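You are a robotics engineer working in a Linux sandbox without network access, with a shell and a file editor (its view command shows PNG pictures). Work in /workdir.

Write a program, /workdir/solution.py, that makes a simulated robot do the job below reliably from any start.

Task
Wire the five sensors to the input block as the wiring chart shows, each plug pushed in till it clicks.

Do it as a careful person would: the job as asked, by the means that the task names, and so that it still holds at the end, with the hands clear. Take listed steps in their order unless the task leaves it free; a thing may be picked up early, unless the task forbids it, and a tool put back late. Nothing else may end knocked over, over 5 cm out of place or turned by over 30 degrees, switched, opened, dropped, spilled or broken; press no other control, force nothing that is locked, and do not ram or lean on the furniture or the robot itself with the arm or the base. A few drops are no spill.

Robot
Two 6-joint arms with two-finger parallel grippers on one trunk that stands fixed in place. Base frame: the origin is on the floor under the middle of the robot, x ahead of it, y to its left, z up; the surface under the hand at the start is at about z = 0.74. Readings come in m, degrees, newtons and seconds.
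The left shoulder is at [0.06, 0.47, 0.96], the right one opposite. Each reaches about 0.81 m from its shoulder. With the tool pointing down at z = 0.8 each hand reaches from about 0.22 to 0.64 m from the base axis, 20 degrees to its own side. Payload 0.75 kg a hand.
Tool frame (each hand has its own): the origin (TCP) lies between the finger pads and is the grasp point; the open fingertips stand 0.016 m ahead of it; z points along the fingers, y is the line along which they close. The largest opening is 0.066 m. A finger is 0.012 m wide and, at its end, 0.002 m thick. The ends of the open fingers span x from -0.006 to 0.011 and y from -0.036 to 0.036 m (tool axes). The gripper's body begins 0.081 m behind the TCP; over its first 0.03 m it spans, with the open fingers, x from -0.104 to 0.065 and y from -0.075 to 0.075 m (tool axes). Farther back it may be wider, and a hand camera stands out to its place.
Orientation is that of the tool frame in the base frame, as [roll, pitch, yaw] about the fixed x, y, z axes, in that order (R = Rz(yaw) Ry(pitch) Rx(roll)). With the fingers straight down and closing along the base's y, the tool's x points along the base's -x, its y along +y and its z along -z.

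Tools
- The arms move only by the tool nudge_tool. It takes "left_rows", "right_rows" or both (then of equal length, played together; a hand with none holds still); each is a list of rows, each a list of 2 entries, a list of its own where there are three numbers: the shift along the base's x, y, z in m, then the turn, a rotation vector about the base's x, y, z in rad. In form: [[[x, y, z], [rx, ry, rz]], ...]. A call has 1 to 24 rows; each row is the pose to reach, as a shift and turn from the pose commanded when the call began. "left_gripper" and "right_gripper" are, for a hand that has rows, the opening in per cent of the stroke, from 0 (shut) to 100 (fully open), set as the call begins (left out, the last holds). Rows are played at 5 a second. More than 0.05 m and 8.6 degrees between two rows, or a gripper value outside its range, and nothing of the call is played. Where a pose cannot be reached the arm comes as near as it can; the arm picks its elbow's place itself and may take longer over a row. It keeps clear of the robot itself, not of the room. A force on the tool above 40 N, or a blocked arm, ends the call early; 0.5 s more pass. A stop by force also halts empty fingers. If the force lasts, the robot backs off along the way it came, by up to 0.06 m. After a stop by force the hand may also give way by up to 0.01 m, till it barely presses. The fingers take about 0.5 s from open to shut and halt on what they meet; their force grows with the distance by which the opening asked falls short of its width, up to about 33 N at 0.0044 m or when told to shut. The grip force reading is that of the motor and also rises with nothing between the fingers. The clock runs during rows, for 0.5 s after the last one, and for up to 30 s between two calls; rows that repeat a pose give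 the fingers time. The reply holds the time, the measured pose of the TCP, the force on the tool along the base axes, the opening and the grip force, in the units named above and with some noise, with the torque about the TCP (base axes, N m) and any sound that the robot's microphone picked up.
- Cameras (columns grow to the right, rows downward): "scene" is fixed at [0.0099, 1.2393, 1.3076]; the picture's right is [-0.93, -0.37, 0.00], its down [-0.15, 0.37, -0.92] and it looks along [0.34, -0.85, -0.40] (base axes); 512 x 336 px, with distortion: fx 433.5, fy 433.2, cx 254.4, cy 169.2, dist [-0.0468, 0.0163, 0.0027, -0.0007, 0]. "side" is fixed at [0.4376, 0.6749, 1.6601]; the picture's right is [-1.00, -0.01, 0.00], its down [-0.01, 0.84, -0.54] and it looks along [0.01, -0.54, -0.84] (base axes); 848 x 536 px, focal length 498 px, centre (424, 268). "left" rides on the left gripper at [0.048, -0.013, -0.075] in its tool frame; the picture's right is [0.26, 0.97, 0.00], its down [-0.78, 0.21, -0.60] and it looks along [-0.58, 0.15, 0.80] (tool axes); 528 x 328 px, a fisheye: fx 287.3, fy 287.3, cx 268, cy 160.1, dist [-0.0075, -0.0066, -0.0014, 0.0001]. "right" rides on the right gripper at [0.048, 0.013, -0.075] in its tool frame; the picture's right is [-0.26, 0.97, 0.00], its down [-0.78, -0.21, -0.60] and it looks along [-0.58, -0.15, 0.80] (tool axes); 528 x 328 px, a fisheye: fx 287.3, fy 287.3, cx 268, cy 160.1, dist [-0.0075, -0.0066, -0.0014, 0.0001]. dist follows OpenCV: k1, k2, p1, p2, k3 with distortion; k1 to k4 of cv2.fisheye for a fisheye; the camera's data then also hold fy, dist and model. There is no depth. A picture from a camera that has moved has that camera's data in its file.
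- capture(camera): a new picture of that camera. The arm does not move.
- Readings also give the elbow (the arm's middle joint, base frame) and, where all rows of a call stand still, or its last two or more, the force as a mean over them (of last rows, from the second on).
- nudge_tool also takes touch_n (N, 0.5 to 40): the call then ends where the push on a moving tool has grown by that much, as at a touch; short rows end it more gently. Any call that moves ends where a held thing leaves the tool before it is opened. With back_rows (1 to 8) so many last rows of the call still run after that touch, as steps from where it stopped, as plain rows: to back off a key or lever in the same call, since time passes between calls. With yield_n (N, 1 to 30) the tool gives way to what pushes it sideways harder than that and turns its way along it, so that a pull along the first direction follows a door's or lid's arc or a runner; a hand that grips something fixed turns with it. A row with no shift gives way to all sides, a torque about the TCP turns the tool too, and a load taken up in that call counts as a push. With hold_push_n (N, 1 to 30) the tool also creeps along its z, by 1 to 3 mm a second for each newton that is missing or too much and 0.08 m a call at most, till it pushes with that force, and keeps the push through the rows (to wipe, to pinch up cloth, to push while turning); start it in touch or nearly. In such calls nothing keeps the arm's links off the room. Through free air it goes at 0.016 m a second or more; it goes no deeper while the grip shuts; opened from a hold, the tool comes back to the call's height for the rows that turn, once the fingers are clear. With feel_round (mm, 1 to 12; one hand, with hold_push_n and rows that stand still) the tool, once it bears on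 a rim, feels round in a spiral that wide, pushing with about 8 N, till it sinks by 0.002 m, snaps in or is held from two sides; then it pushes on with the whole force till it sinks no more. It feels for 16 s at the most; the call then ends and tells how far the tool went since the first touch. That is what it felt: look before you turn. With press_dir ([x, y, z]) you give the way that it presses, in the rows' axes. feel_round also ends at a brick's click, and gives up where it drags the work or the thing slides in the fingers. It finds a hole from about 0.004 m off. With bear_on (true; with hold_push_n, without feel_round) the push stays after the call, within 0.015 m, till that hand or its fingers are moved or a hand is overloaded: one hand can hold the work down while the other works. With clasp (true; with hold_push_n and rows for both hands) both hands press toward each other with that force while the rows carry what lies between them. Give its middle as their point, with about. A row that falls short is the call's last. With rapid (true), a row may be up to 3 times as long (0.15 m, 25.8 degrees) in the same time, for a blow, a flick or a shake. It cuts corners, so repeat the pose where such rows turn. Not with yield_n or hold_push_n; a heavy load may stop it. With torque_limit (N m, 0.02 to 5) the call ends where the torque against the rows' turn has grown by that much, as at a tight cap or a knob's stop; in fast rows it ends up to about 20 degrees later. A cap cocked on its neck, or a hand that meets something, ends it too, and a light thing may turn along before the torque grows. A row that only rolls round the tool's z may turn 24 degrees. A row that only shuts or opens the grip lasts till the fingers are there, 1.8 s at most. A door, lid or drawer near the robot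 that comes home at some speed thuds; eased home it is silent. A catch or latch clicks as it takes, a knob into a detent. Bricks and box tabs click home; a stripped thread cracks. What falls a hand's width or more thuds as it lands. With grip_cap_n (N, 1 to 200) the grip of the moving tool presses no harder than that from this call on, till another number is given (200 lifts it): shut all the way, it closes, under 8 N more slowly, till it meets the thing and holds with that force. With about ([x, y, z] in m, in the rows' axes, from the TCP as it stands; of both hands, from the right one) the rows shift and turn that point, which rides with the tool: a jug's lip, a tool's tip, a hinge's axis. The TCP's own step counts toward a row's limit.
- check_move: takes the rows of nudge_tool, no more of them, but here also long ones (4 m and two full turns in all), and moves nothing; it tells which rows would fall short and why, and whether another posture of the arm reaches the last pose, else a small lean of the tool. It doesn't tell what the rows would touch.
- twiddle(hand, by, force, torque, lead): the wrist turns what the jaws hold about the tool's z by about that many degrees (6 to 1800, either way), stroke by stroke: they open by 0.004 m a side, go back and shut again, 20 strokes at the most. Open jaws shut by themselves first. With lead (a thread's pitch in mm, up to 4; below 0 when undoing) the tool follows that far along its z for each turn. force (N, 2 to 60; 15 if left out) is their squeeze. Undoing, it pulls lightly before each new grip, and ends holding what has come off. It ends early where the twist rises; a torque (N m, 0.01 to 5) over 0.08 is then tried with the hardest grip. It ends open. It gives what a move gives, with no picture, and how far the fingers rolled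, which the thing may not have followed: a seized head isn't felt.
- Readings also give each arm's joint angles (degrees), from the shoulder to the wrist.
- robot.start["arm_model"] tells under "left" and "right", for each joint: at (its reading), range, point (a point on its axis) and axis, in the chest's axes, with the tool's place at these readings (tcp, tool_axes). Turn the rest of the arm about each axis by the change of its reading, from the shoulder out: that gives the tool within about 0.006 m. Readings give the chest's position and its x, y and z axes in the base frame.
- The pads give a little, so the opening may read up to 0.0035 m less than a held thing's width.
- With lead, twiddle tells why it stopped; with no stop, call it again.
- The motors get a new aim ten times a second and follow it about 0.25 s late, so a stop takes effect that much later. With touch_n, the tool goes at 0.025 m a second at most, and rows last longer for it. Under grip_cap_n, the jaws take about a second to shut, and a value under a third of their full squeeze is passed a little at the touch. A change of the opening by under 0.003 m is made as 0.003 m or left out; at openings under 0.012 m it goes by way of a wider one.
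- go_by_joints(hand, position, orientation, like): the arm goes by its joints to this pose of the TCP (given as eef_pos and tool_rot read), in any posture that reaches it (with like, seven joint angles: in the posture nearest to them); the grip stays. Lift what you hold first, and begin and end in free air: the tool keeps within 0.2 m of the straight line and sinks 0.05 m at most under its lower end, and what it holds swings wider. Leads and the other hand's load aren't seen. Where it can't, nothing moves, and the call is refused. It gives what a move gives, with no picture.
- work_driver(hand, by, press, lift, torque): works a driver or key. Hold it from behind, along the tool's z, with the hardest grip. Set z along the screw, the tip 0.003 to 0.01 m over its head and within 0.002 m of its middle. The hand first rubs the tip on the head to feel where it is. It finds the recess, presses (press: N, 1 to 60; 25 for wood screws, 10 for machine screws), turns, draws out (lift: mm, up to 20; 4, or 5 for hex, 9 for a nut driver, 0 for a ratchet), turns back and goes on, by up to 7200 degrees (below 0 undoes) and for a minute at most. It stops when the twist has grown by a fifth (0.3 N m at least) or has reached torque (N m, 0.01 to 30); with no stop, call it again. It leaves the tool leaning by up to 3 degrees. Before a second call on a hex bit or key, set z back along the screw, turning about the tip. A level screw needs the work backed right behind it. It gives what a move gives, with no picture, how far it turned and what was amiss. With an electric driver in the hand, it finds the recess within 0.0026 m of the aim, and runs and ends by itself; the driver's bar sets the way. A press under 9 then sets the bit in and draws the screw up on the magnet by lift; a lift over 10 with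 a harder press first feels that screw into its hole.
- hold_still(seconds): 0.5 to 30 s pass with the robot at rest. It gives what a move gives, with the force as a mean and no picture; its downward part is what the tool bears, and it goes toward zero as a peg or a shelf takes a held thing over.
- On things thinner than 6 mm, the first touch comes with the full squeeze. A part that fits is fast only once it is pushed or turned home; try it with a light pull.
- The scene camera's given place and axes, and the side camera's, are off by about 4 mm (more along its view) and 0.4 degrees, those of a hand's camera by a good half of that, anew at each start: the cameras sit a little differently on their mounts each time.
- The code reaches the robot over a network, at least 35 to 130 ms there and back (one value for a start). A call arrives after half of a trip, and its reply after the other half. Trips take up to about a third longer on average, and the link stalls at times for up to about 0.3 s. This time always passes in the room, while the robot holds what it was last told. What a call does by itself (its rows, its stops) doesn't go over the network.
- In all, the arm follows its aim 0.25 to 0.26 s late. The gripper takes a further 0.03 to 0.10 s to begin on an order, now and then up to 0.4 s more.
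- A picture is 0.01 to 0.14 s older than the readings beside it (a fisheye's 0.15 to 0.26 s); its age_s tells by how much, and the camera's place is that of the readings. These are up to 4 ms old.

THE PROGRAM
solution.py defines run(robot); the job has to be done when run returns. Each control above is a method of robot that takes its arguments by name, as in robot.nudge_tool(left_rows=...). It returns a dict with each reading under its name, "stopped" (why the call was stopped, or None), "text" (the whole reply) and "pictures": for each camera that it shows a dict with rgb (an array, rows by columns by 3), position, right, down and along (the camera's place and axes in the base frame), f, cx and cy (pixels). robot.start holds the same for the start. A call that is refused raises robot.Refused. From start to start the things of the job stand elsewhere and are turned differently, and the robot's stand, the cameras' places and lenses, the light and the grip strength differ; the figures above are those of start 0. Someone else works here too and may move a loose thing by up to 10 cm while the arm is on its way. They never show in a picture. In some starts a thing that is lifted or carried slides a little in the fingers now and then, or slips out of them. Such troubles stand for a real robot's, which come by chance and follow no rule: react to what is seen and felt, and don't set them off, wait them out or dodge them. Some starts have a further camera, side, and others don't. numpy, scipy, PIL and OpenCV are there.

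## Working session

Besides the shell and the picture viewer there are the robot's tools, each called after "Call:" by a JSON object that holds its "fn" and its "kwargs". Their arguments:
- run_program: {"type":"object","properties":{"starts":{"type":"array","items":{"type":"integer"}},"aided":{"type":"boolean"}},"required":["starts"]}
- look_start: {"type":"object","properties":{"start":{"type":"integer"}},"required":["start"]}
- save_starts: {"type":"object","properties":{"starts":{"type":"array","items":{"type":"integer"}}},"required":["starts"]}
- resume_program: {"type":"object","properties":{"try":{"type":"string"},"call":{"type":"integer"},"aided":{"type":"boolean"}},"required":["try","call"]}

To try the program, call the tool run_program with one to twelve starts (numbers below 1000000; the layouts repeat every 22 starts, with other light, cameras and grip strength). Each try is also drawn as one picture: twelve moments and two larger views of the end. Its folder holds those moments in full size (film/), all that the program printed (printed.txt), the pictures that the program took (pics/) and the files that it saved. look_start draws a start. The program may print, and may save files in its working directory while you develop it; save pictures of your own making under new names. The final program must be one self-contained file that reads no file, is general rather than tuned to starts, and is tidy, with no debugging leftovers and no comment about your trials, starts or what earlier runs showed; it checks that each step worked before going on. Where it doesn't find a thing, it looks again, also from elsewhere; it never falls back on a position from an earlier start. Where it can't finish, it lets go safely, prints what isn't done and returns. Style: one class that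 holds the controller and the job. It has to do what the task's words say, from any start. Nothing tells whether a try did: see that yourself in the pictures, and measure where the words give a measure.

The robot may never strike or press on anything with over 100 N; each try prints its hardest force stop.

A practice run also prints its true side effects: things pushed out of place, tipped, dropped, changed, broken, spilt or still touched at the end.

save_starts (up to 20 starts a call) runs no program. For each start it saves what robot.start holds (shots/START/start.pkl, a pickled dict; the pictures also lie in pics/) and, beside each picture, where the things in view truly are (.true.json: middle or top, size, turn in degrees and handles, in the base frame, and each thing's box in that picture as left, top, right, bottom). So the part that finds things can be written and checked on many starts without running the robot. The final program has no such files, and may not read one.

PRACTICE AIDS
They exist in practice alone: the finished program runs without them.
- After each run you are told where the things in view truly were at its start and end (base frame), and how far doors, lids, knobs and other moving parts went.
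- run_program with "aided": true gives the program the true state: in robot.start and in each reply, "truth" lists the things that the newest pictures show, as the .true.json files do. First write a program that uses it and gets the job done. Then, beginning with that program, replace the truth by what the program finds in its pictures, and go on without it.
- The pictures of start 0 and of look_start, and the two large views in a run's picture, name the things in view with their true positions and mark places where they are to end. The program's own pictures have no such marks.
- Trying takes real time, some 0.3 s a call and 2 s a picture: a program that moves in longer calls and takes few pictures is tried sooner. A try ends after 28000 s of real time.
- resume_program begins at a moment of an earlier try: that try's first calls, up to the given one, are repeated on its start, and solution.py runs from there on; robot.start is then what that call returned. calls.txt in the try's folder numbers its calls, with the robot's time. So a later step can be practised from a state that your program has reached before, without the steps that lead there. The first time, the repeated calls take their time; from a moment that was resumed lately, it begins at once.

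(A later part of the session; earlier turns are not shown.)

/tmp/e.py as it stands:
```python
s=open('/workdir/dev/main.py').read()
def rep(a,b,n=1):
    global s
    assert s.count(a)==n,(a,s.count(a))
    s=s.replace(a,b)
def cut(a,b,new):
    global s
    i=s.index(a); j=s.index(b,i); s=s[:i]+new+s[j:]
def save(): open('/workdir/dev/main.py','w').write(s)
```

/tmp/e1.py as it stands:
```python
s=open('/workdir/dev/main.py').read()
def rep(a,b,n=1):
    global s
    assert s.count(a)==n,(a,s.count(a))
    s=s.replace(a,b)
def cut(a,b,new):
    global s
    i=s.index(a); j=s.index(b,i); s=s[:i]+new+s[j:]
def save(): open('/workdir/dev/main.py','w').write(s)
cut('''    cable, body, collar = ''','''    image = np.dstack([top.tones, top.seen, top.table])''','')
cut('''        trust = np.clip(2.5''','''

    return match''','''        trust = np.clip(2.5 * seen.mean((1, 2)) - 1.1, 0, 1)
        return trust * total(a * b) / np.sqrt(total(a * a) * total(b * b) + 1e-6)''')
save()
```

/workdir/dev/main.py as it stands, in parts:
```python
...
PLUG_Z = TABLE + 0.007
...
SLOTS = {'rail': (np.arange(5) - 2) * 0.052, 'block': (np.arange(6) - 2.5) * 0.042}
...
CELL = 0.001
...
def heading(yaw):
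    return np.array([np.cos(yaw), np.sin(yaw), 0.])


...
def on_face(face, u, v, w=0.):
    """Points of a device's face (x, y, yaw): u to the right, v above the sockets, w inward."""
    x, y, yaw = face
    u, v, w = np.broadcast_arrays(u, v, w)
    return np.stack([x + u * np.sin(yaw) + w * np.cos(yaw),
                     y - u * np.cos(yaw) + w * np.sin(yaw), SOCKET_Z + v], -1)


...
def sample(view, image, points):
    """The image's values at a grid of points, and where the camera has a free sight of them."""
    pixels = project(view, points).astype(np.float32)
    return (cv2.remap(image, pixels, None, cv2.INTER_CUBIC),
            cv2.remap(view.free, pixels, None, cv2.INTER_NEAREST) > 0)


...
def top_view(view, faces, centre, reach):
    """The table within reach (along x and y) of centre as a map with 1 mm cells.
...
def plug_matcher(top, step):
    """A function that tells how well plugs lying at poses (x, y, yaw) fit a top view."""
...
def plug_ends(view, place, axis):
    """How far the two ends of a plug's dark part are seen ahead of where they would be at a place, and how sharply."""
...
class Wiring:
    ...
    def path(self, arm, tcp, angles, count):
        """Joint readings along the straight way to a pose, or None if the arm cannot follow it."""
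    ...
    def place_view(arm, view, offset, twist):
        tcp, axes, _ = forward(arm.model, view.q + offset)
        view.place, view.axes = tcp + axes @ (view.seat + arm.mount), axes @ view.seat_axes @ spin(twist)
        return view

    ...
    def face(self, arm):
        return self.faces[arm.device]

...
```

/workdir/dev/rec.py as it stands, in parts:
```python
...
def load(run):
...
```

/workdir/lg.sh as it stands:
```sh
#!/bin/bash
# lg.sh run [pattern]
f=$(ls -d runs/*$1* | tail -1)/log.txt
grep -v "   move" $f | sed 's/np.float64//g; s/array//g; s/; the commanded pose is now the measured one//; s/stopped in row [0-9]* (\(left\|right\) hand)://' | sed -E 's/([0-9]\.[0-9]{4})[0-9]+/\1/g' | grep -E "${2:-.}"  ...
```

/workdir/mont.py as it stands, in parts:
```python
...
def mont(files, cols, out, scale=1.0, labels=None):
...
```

```bash
cd /workdir; ./lg.sh 015_start21 "=====|pick|lowest|place|firm|push|try|LAY|MISSED|stray|TROUBLE" 170 | head -95
```

```text
[35] ===== AIR 1
[45] pick left (([0.5836, 0.4268, 0.747 ]), 91, (0.87)) 0.56 (([ 91.,  10., -12.]), (0.024))
[52]   lowest -0.0005 gap 0.0121 [-7.  0.  6.]
[53]   place [ 0.   0.1 12.5] ends [ 0.7 -0.4]
[72] pick right (([ 0.5415, -0.1414,  0.747 ]), -91, (0.89)) 3.0 (([-91.,   0.,   0.]), (0.0222))
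[78]   lowest -0.0003 gap 0.0124 [-1. -2.  3.]
[79]   place [-2.  -3.5  9.2] ends [ 0.5 -1. ]
[82] LAY DOWN right [ 0.47  -0.217  0.765]
[93] stray right [ 0.47  -0.217  0.747] [ 0.468 -0.224  0.747]
[95] pick right (([ 0.4687, -0.2245,  0.747 ]), -96, (0.9)) 0.0 (([-96.,  30.,   0.]), (0.024))
[101]   lowest 0.0017 gap 0.0118 [6. 5. 2.]
[102]   place [ 0.5 -0.5 12.3] ends [-3.3 -5.8]
[110] firm left [-0.1  0.2] 0.0118
[111] firm right [-0.1 -0.8] 0.0118
[112] push left 2 0.033   [-32.7  -0.4   0.2] [-0.1 -0.2  0. ] [-9.  1.  2.]
[113] push left 2 0.0305   [-30.5  -0.9  -0.9] [-0.1 -0.2  0. ] [-9.  2.  1.]
[114] push left 2 0.028   [-27.6  -0.3  -0.3] [-0.1 -0.2  0. ] [-10.   2.   1.]
[115] push left 2 0   [-24.   -0.1  -0.1] [-0.2 -0.3  0. ] [-13.   1.   3.]
[116] push left 2 5   [-22.2   0.   -0.4] [-0.2 -0.2 -0.1] [-7. -0.  3.]
[117] push left 2 10   [-20.6  -0.2  -0.3] [-0.1 -0.3 -0.1] [-14.   0.   2.]
[118] push left 2 14   [-18.8  -0.1  -0.1] [-0.2 -0.1  0. ] [-26.   3.   1.]
[119] push left 2 18  snap [-16.8   0.   -0.1] [ 0.1  0.1 -0.1] [-28.   1.   1.]
[120] try left [0. 0.] [ 0.1 -0.4] True
[124] push right 0 0.033   [-34.7   1.    2.2] [ 0.4 -0.   0.1] [-9. -6.  5.]
[125] push right 0 0.0305   [-32.   -0.3   0.1] [ 0.1 -0.1  0. ] [-6. -5.  4.]
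[126] push right 0 0.028   [-28.6   0.4   0.2] [0.4 0.4 0. ] [-10.  -6.   4.]
[127] push right 0 0   [-27.5   4.   -1.6] [ 0.6 -0.1 -0. ] [-13.  -8.   4.]
[128] push right 0 5   [-27.4   4.7  -1.2] [ 0.4 -0.5 -0. ] [-12.  -5.   4.]
[129] push right 0 10   [-27.4   4.9  -1.2] [ 0.1 -0.6  0. ] [-20.  -6.   3.]
[130] push right 0 14   [-27.4   5.1  -1.1] [ 0.3 -0.3 -0.3] [-27.  -9.   5.]
[131] try right [0. 0.] [-4.5 -1.6] False
[133] firm right [-0.1 -0.8] 0.0118
[134] push right 0 0.033   [-33.    2.6   9.7] [0.2 0.5 0.8] [-4. -3.  3.]
[135] push right 0 0.0305   [-30.    1.9   7. ] [0.2 0.3 0.4] [-10.  -7.   3.]
[136] push right 0 0.028   [-28.5   0.2   3.5] [-0.5 -0.1  0. ] [-10.  -7.   4.]
[137] push right 0 0   [-27.5   4.   -0.5] [ 0.  -0.4  0.1] [-13.  -9.   6.]
[138] push right 0 5   [-27.4   3.7  -0.7] [-0.2 -0.6 -0.3] [-13.  -6.   4.]
[139] push right 0 10   [-27.4   3.9  -0.6] [ 0.1 -0.5 -0.3] [-20.  -6.   3.]
[140] push right 0 14   [-27.3   4.   -0.6] [ 0.4 -0.3 -0.3] [-19.  -3.   3.]
[141] try right [0. 0.] [-4.5 -0.5] False
[143] firm right [-0.1 -0.8] 0.0118
[144] push right 0 0.033   [-31.5   0.6   9.9] [0.6 0.8 0.6] [-8. -6.  4.]
[145] push right 0 0.0305   [-30.9   0.9   7.5] [0.6 0.6 0.6] [-8. -5.  5.]
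[146] push right 0 0.028   [-27.9   0.6   5.7] [0.6 0.4 0.2] [-10.  -8.   5.]
[147] push right 0 0   [-27.5   5.5   0.9] [ 0.6  0.  -0. ] [-12.  -8.   4.]
[148] push right 0 5   [-27.4   5.7   0.9] [ 0.5 -0.1  0. ] [-13.  -5.   5.]
[149] push right 0 10   [-27.4   5.7   0.9] [ 0.9 -0.1  0. ] [-20.  -5.   4.]
[150] push right 0 14   [-27.3   6.2   1.1] [1.  0.1 0.1] [-20.  -3.   2.]
[151] try right [0. 0.] [-6.   0.9] False
[153] firm right [-0.4 -1.1] 0.0118
[154] push right 0 0.033   [-33.8   1.8   9.9] [0.6 1.  0.4] [-9. -7.  4.]
[155] push right 0 0.0305   [-30.1   0.8   8.3] [0.7 0.8 0.1] [-10.  -7.   4.]
[156] push right 0 0.028   [-27.4   0.1   5.5] [0.4 0.6 0.1] [-11.  -6.   4.]
[157] push right 0 0   [-27.4   4.6   0.9] [ 1.   0.3 -0. ] [-12.  -9.   5.]
[158] push right 0 5   [-27.3   5.2   1.1] [ 0.6 -0.3  0. ] [-13.  -4.   5.]
[159] push right 0 10   [-27.2   5.2   1.1] [ 0.7 -0.3  0. ] [-20.  -6.   4.]
[160] push right 0 14   [-27.2   5.3   0.9] [ 1.   0.1 -0.4] [-20.  -3.   3.]
[161] try right [0. 0.] [-5.   0.9] False
[163] firm right [-0.4 -0.8] 0.0118
[164] push right 0 0.033   [-31.8   0.4  10.1] [0.8 0.8 0.5] [-8. -6.  4.]
[165] push right 0 0.0305   [-29.3   0.4   8.7] [0.3 0.6 0.2] [-9. -7.  4.]
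[166] push right 0 0.028   [-28.5   1.2   5.2] [0.2 0.5 0.2] [-10.  -6.   3.]
[167] push right 0 0   [-27.2   4.5   1.7] [0.8 0.2 0.1] [-13.  -8.   6.]
[168] push right 0 5   [-27.2   4.5   1.3] [ 0.3 -0.4  0.2] [-13.  -6.   4.]
[169] push right 0 10   [-27.1   4.6   1.3] [ 0.7 -0.  -0.3] [-19.  -5.   4.]
[170] push right 0 14   [-27.1   4.8   1.5] [ 0.4 -0.4 -0.2] [-28.  -9.   4.]
[171] try right [0. 0.] [-4.9  1.7] False
[173] firm right [-0.4 -0.8] 0.0118
[173] LAY DOWN right [ 0.455 -0.145  0.765]
[184] stray right [ 0.454 -0.145  0.747] [ 0.454 -0.148  0.747]
[186] pick right (([ 0.4541, -0.1484,  0.747 ]), -75, (0.9)) 0.0 (([-75.,  30.,   0.]), (0.0232))
[192]   lowest -0.0011 gap 0.0124 [2. 4. 5.]
[193]   place [ 0.2  0.4 12.9] ends [-0.1 -1.1]
[199] firm right [-0.1  0.2] 0.0124
[200] push right 0 0.033   [-33.    0.3  -0.8] [ 0.1 -0.1 -0.2] [-8. -7.  3.]
[201] push right 0 0.0305   [-30.4   0.1   1.1] [-0.2 -0.1  0.1] [-10.  -8.   3.]
[202] push right 0 0.028   [-28.   -0.7   0.1] [-0.4 -0.3  0.1] [-10.  -9.   3.]
[203] push right 0 0   [-24.1   1.2   0. ] [-0.1 -0.5 -0. ] [-16. -14.   5.]
[204] push right 0 5   [-22.2   0.2  -1. ] [-0.1 -0.2  0. ] [-12.  -5.   2.]
[205] push right 0 10   [-20.5   0.2  -1.2] [0.5 0.4 0.2] [-20.  -7.   2.]
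[206] push right 0 14   [-17.7  -0.1  -0.8] [0.6 0.5 0.2] [-21.  -7.   2.]
[207] push right 0 18  snap [-14.9  -0.2  -0.4] [-0.3  0.  -0. ] [-27.  -9.   4.]
[208] try right [0. 0.] [-0.6 -1. ] True
[211] ===== BEAM 2
[222] pick left (([0.523 , 0.5225, 0.747 ]), 94, (0.91)) 0.0 (([94., 10.,  0.]), (0.024))
[228]   lowest -0.0005 gap 0.0118 [ 0. -0.  3.]
[229]   place [-0.3  3.2 10.8] ends [1.2 0.1]
[247] pick right (([ 0.52  , -0.0453,  0.747 ]), -90, (0.89)) 3.32 (([-90., -10.,   6.]), (0.024))
[253]   lowest -0.0011 gap 0.0118 [-11. -10.   3.]
[254]   place [-1.3 -2.  10.2] ends [ 0.7 -0.8]
[256] LAY DOWN right [ 0.47  -0.217  0.765]
[267] stray right [ 0.468 -0.217  0.747] [ 0.466 -0.222  0.747]
[269] pick right (([ 0.4661, -0.2232,  0.747 ]), -100, (0.9)) 0.0 (([-100.,   24.,    0.]), (0.024))
[275]   lowest -0.0006 gap 0.0118 [1. 3. 7.]
[276]   place [-0.1  0.5 12.2] ends [-0.4 -2.2]
```

```bash
cd /workdir; for r in 014_start0 014_start4 014_start21 015_start18 015_start21 015_start9; do echo == $r; ./lg.sh $r "pick|lowest|place|try|LAY" 170 | awk '/pick/{a=$3; split($0,z,"\\(\\(\\["); t[a]=substr(z[3],1,18)} /lowest/{l[a]=$3} /place/{sub(/.*ends/,""); e[a]=$0} /try/{printf "%s %s low %s ends %s | %s\n",$3,t[$3],l[$3],e[$3],substr($0,index($0,$4))} /LAY/{print "   lay",$4}'; done | cut -c1-130
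```

```text
== 014_start0
   lay right
   lay right
== 014_start4
   lay left
   lay left
   lay left
== 014_start21
== 015_start18
   lay left
left 98., 10.,  0.]), ( low 0.0001 ends  [-0.4 -1.9] | [0. 0.] [-0.2 -0.1] True
right -92.,  10.,   0.]) low -0.0009 ends  [-0.3 -1.6] | [0. 0.] [-0.5  0.2] True
left 89., 10.,  0.]), ( low -0.0001 ends  [-0.4 -1.2] | [0. 0.] [-0.3 -0.3] True
right -91.,  10.,   0.]) low -0.0005 ends  [-0.3 -1.4] | [-0.2  0. ] [-0.3 -0.8] True
left  86.,  17., -18.]) low 0.0008 ends  [-2.8 -5.8] | [-0.2  0. ] [ 2.2 -1.4] False
left  86.,  17., -18.]) low 0.0008 ends  [-2.8 -5.8] | [-0.2  0. ] [0.4 0.1] True
right -90.,  10.,  12.]) low -0.0004 ends  [ 0.7 -1. ] | [-0.2 -0.2] [-0.6 -0.3] True
left 95., 10.,  0.]), ( low -0.0003 ends  [-0.4 -1.5] | [-0.2  0. ] [ 0.  -0.2] True
right -86.,  10.,   0.]) low -0.0003 ends  [-0.1 -1.1] | [-0.2 -0.2] [-0.5 -0.6] True
left 93., 10.,  0.]), ( low -0.0001 ends  [-1.6 -2.8] | [-0.2  0. ] [-0.  -0.3] True
right -89.,  10.,   0.]) low 0.0001 ends  [ 0.4 -0.9] | [-0.2 -0.2] [-0.9 -0.3] True
== 015_start21
   lay right
left  91.,  10., -12.]) low -0.0005 ends  [ 0.7 -0.4] | [0. 0.] [ 0.1 -0.4] True
right -96.,  30.,   0.]) low 0.0017 ends  [-3.3 -5.8] | [0. 0.] [-4.5 -1.6] False
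right -96.,  30.,   0.]) low 0.0017 ends  [-3.3 -5.8] | [0. 0.] [-4.5 -0.5] False
right -96.,  30.,   0.]) low 0.0017 ends  [-3.3 -5.8] | [0. 0.] [-6.   0.9] False
right -96.,  30.,   0.]) low 0.0017 ends  [-3.3 -5.8] | [0. 0.] [-5.   0.9] False
right -96.,  30.,   0.]) low 0.0017 ends  [-3.3 -5.8] | [0. 0.] [-4.9  1.7] False
   lay right
right -75.,  30.,   0.]) low -0.0011 ends  [-0.1 -1.1] | [0. 0.] [-0.6 -1. ] True
   lay right
left 94., 10.,  0.]), ( low -0.0005 ends  [1.2 0.1] | [295] try left [ 0.  -0.2] [ 0.2 -0.5] True
right -100.,   24.,    0 low -0.0006 ends  [-0.4 -2.2] | [-0.2 -0.2] [-3.6 -1.9] False
right -100.,   24.,    0 low -0.0006 ends  [-0.4 -2.2] | [317] try right [ 0.  -0.2] [-0.7 -0.8] True
left 93., 10.,  0.]), ( low -0.0004 ends  [ 0.4 -0.5] | [484] try left [ 0.  -0.2] [ 0.1 -0.9] True
right -87.,  17.,   0.]) low -0.001 ends  [ 0.3 -1.3] | [-0.2 -0.5] [-0.8 -1.1] False
   lay right
right -75.,  24.,   0.]) low -0.0005 ends  [ 0.1 -1.1] | [0.2 0. ] [-0.1 -0.6] True
left 79., 10.,  0.]), ( low -0.0002 ends  [ 0.7 -0.1] | [609] try left [ 0.  -0.5] [ 0.4 -0.5] True
right -76.,  17.,   0.]) low -0.001 ends  [ 0.7 -0.2] | [0.2 0. ] [ 0.1 -0.1] True
== 015_start9
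left 95., 10., -6.]), ( low -0.001 ends  [-0.6 -1. ] | [0. 0.] [-0.3 -1.3] True
right -82.,  10.,   0.]) low -0.0007 ends  [0.5 0.2] | [0. 0.] [ 0.3 -0.2] True
left 92., 10.,  0.]), ( low -0.0004 ends  [-0.1 -0.6] | [169] try left [ 0.  -0.5] [ 0.1 -0.7] True
right -88.,  10.,   0.]) low -0.0003 ends  [ 0.3 -0. ] | [0.2 0. ] [ 0.3 -0. ] True
left 78., 10.,  0.]), ( low -0.0005 ends  [-0.1 -0.4] | [244] try left [ 0.  -0.5] [ 0.1 -1.1] True
right -78.,  10.,   0.]) low -0.0004 ends  [1.1 0.8] | [0.2 0. ] [0.1 0.2] True
left 79.,  0., 12.]), ( low -0.0006 ends  [0.5 0.3] | [523] try left [ 0.  -0.8] [ 0.2 -0.8] True
right -89.,   0., -24.]) low -0.001 ends  [-0.4 -0.4] | [0.2 0. ] [0.  0.6] True
```

```bash
cd /workdir; cat /tmp/e.py - > /tmp/e1.py <<'EOF'
rep('''    """The table within reach (along x and y) of centre as a map with 1 mm cells.
''','''    """The level of centre, within reach of it along x and y, as a map with 1 mm cells.
''')
rep("0 * u + PLUG_Z])\n    rgb, seen = sample(Record","0 * u + centre[2]])\n    rgb, seen = sample(Record")
save()
EOF
python3 /tmp/e1.py; cat > dev/t24.py <<'EOF'
import sys; sys.path.insert(0,'dev'); sys.path.insert(0,'.')
import main; from main import *; import rec; from mont import mont
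ims=[];lab=[]
for run in sys.argv[1:]:
  d=rec.load(run); faces=d['extra']['faces']
  for v in d['views']:
    if getattr(v,'tag',None)=='final':
        A=d['arms'][v.arm]; face=faces[A.device]
        top=top_view(v,faces,on_face(face,0,0,-0.04),(0.07,0.16)); m=plug_matcher(top,0.001); res=[]
        for slot in SLOTS[A.device]:
            du,out=[g.ravel() for g in np.meshgrid(np.arange(-3,4)*1e-3,np.arange(8,30)*1e-3)]
            s=m(np.c_[on_face(face,slot+du,0,-out)[:,:2],0*du+face[2]]); k=s.argmax(); res.append(f'{s[k]:.2f}/{out[k]*1e3:.0f}/{du[k]*1e3:.0f}')
        print(v.arm,res)
        im=np.dstack([top.tones[...,0]*200*top.seen,top.tones[...,0]*200*top.seen,top.tones[...,0]*200*top.table]); im=np.clip(im,0,255).astype(np.uint8)
        ims.append(np.hstack([v.rgb.astype(np.uint8)[:321,:,::-1],im])); lab.append(f'{run[-2:]}:{v.call}')
mont(ims,2,'v/a.png',1.1,lab)
EOF
python3 dev/t24.py 015_start18
```

```text
left ['0.18/29/0', '0.08/29/3', '0.10/29/0', '0.08/29/3', '0.09/29/-2']
left ['0.11/29/3', '0.10/29/2', '0.09/29/-3', '0.10/29/-1', '0.16/29/-2']
left ['0.36/28/2', '0.19/22/1', '0.00/8/-3', '0.00/8/-3', '0.00/8/-3']
right ['0.33/28/2', '0.09/29/1', '0.07/29/3', '0.08/29/-2', '0.05/29/3', '0.10/29/-3']
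right ['0.06/29/3', '0.06/29/-2', '0.05/29/1', '0.02/29/-3', '0.05/29/2', '0.32/27/-3']
right ['0.00/8/-3', '0.00/8/-3', '0.00/8/-3', '0.07/17/-1', '0.13/25/-2', '0.39/25/-2']
```

View /workdir/v/a.png

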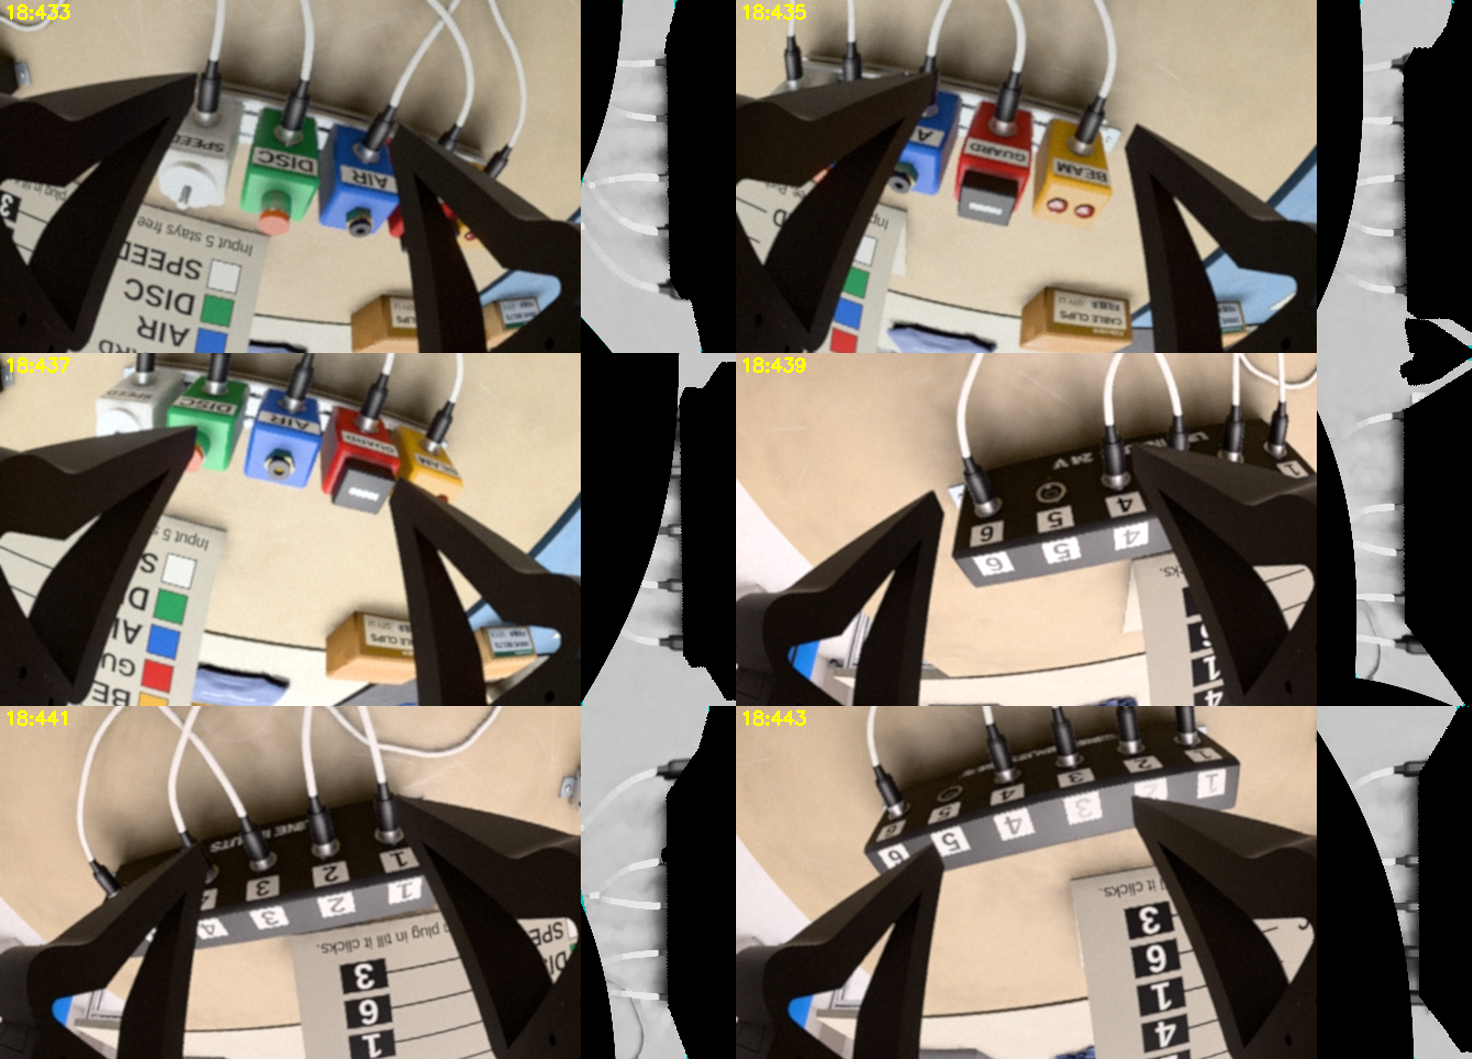

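```bash
cd /workdir; cat /tmp/e.py - > /tmp/e1.py <<'EOF'
rep('''    """The level of centre, within reach of it along x and y, as a map with 1 mm cells.
''','''    """The table within reach (along x and y) of centre as a map with 1 mm cells.
''')
rep("0 * u + centre[2]])\n    rgb, seen = sample(Record","0 * u + PLUG_Z])\n    rgb, seen = sample(Record")
save()
EOF
python3 /tmp/e1.py; cat > dev/t24.py <<'EOF'
import sys; sys.path.insert(0,'dev'); sys.path.insert(0,'.')
import main; from main import *; import rec; from mont import mont
for run in sys.argv[1:]:
  d=rec.load(run); faces=d['extra']['faces']
  for v in d['views']:
    if getattr(v,'tag',None)=='final' or 15<v.call<22:
        A=d['arms'][v.arm]; face=faces[A.device]; res=[]
        Wiring.place_view(A,v,A.offset,A.twist)
        for slot in SLOTS[A.device]:
            best=max((plug_ends(v,on_face(face,slot+du,0,-0.016),heading(face[2]))[:,0] for du in (-0.0015,0,0.0015)),key=lambda e:e[1])
            seen=sample(v,v.rgb,on_face(face,slot,0,-np.arange(0.03,0.055,0.005))[None])[1].all()
            res.append(f'{best[1]:.2f}/{best[0]*1e3:4.1f}' if seen else '    -    ')
        print(v.call,v.arm,res)
EOF
python3 dev/t24.py 015_start18 015_start9
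```

```text
17 left ['0.05/ 0.8', '0.04/ 0.8', '0.04/ 1.3', '0.02/ 1.6', '    -    ']
18 right ['    -    ', '0.07/-0.6', '0.06/-0.4', '0.07/ 0.1', '0.07/ 0.5', '0.00/ 2.0']
20 left ['    -    ', '0.03/-3.6', '0.05/-3.6', '0.05/-3.5', '    -    ']
21 right ['    -    ', '    -    ', '0.05/-5.8', '0.09/ 3.5', '0.06/-5.8', '    -    ']
433 left ['0.08/-0.4', '0.08/-1.5', '0.12/-0.2', '0.10/-1.1', '0.11/-0.8']
435 left ['0.08/-1.0', '0.10/-1.8', '    -    ', '0.11/-0.9', '0.09/-0.4']
437 left ['0.10/ 0.3', '0.11/-0.5', '    -    ', '    -    ', '    -    ']
439 right ['0.11/ 0.7', '0.13/-0.4', '0.15/ 1.2', '0.13/-0.2', '0.02/ 5.8', '0.10/-1.3']
441 right ['0.09/ 0.0', '0.09/-0.5', '0.11/ 1.3', '    -    ', '0.03/ 5.9', '0.07/-0.2']
443 right ['    -    ', '    -    ', '    -    ', '0.13/ 1.9', '0.01/ 2.9', '0.11/ 0.7']
17 left ['0.10/-0.9', '0.12/-0.5', '0.11/-0.0', '0.08/ 0.0', '    -    ']
18 right ['    -    ', '0.13/ 1.3', '0.12/ 1.5', '0.10/ 1.7', '0.14/-0.1', '0.03/ 4.5']
20 left ['    -    ', '0.11/-5.8', '0.11/-5.8', '0.10/-5.9', '    -    ']
21 right ['    -    ', '    -    ', '0.12/-4.5', '0.14/ 5.4', '0.07/-4.6', '    -    ']
```

```bash
cd /workdir; cat /tmp/e.py - > /tmp/e1.py <<'EOF'
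rep('''def hand_points(opening):''','''def lead_contrast(view, face, slot):
    """How much a white lead stands out, from the table and from the dark boot, where a seated plug would end."""
    u, out = np.meshgrid(slot + np.arange(-9, 10) * CELL, [0.034, 0.036, 0.038, 0.0445, 0.0465, 0.0485])
    blue, seen = sample(view, view.rgb[..., 2] + 12, on_face(face, u, 0, -out))
    boot, lead = blue[:3].mean(0), blue[3:].min(0)
    return seen.all() * np.max(lead[6:13] / np.max([lead[:7], lead[12:], 1.5 * boot[6:13]], 0))


def hand_points(opening):''')
save()
EOF
python3 /tmp/e1.py; cat > dev/t24.py <<'EOF'
import sys; sys.path.insert(0,'dev'); sys.path.insert(0,'.')
import main; from main import *; import rec; from mont import mont
for run in sys.argv[1:]:
  d=rec.load(run); faces=d['extra']['faces']
  for v in d['views']:
    if getattr(v,'tag',None) in('final','released') or 15<v.call<22:
        A=d['arms'][v.arm]; face=faces[A.device]; res=[]
        Wiring.place_view(A,v,A.offset,A.twist)
        print(v.call,v.arm,getattr(v,'slot',''),[round(float(lead_contrast(v,face,s)),2) for s in SLOTS[A.device]])
EOF
python3 dev/t24.py 015_start18 015_start9
```

```text
17 left  [0.0, 0.35, 0.63, 0.68, 0.0]
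18 right  [0.0, 1.04, 0.98, 1.1, 0.81, 0.66]
20 left  [0.0, 0.44, 0.26, 0.0, 0.0]
21 right  [0.0, 0.0, 0.4, 0.63, 0.79, 0.0]
123 left 2 [0.67, 0.92, 2.25, 0.0, -0.0]
136 right 0 [2.2, 1.02, 0.76, 0.74, 0.0, nan]
188 left 0 [1.87, 0.0, 0.0, nan, nan]
200 right 1 [1.87, 2.83, 0.95, 0.92, 0.32, 0.0]
291 left 4 [nan, 0.0, 2.06, 0.85, 0.0]
304 right 2 [1.54, 2.19, 2.47, 1.01, 0.89, 0.66]
355 left 1 [1.47, 2.22, 0.0, 0.0, nan]
368 right 3 [0.0, 2.21, 2.41, 2.92, 1.05, 0.68]
419 left 3 [0.0, 2.02, 1.96, 1.98, 0.0]
431 right 5 [nan, nan, 2.47, 2.49, 0.92, 2.4]
433 left  [1.32, 2.12, 2.09, 2.14, 1.59]
435 left  [1.62, 2.02, 1.81, 1.8, 1.33]
437 left  [1.45, 1.85, 0.0, nan, nan]
439 right  [1.39, 2.42, 2.73, 2.28, 1.05, 1.85]
441 right  [1.74, 2.6, 1.9, 0.0, 0.87, 1.14]
443 right  [nan, nan, 0.0, 2.3, 0.81, 1.45]
17 left  [0.0, 0.88, 0.85, 0.78, 0.0]
18 right  [0.0, 0.97, 1.05, 1.03, 0.88, 0.57]
20 left  [0.0, 0.4, 0.46, 0.0, 0.0]
21 right  [0.0, 0.0, 0.94, 1.18, 0.95, 0.0]
100 left 2 [0.69, 0.82, 1.81, 0.89, 0.67]
113 right 0 [1.34, 1.0, 0.88, 0.9, 0.0, nan]
172 left 0 [1.7, 0.0, 0.0, nan, nan]
183 right 1 [0.0, 1.47, 1.0, 0.92, 0.79, 0.0]
247 left 4 [nan, 0.77, 1.57, 0.82, 1.53]
262 right 2 [0.0, 0.0, 1.49, 0.95, 0.83, 0.66]
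526 left 1 [1.4, 1.51, 1.23, 0.0, 0.0]
538 right 3 [0.0, 0.0, 0.0, 1.95, 0.81, 0.68]/workdir/dev/main.py:478: RuntimeWarning: invalid value encountered in divide
  return seen.all() * np.max(lead[6:13] / np.max([lead[:7], lead[12:], 1.5 * boot[6:13]], 0))
```

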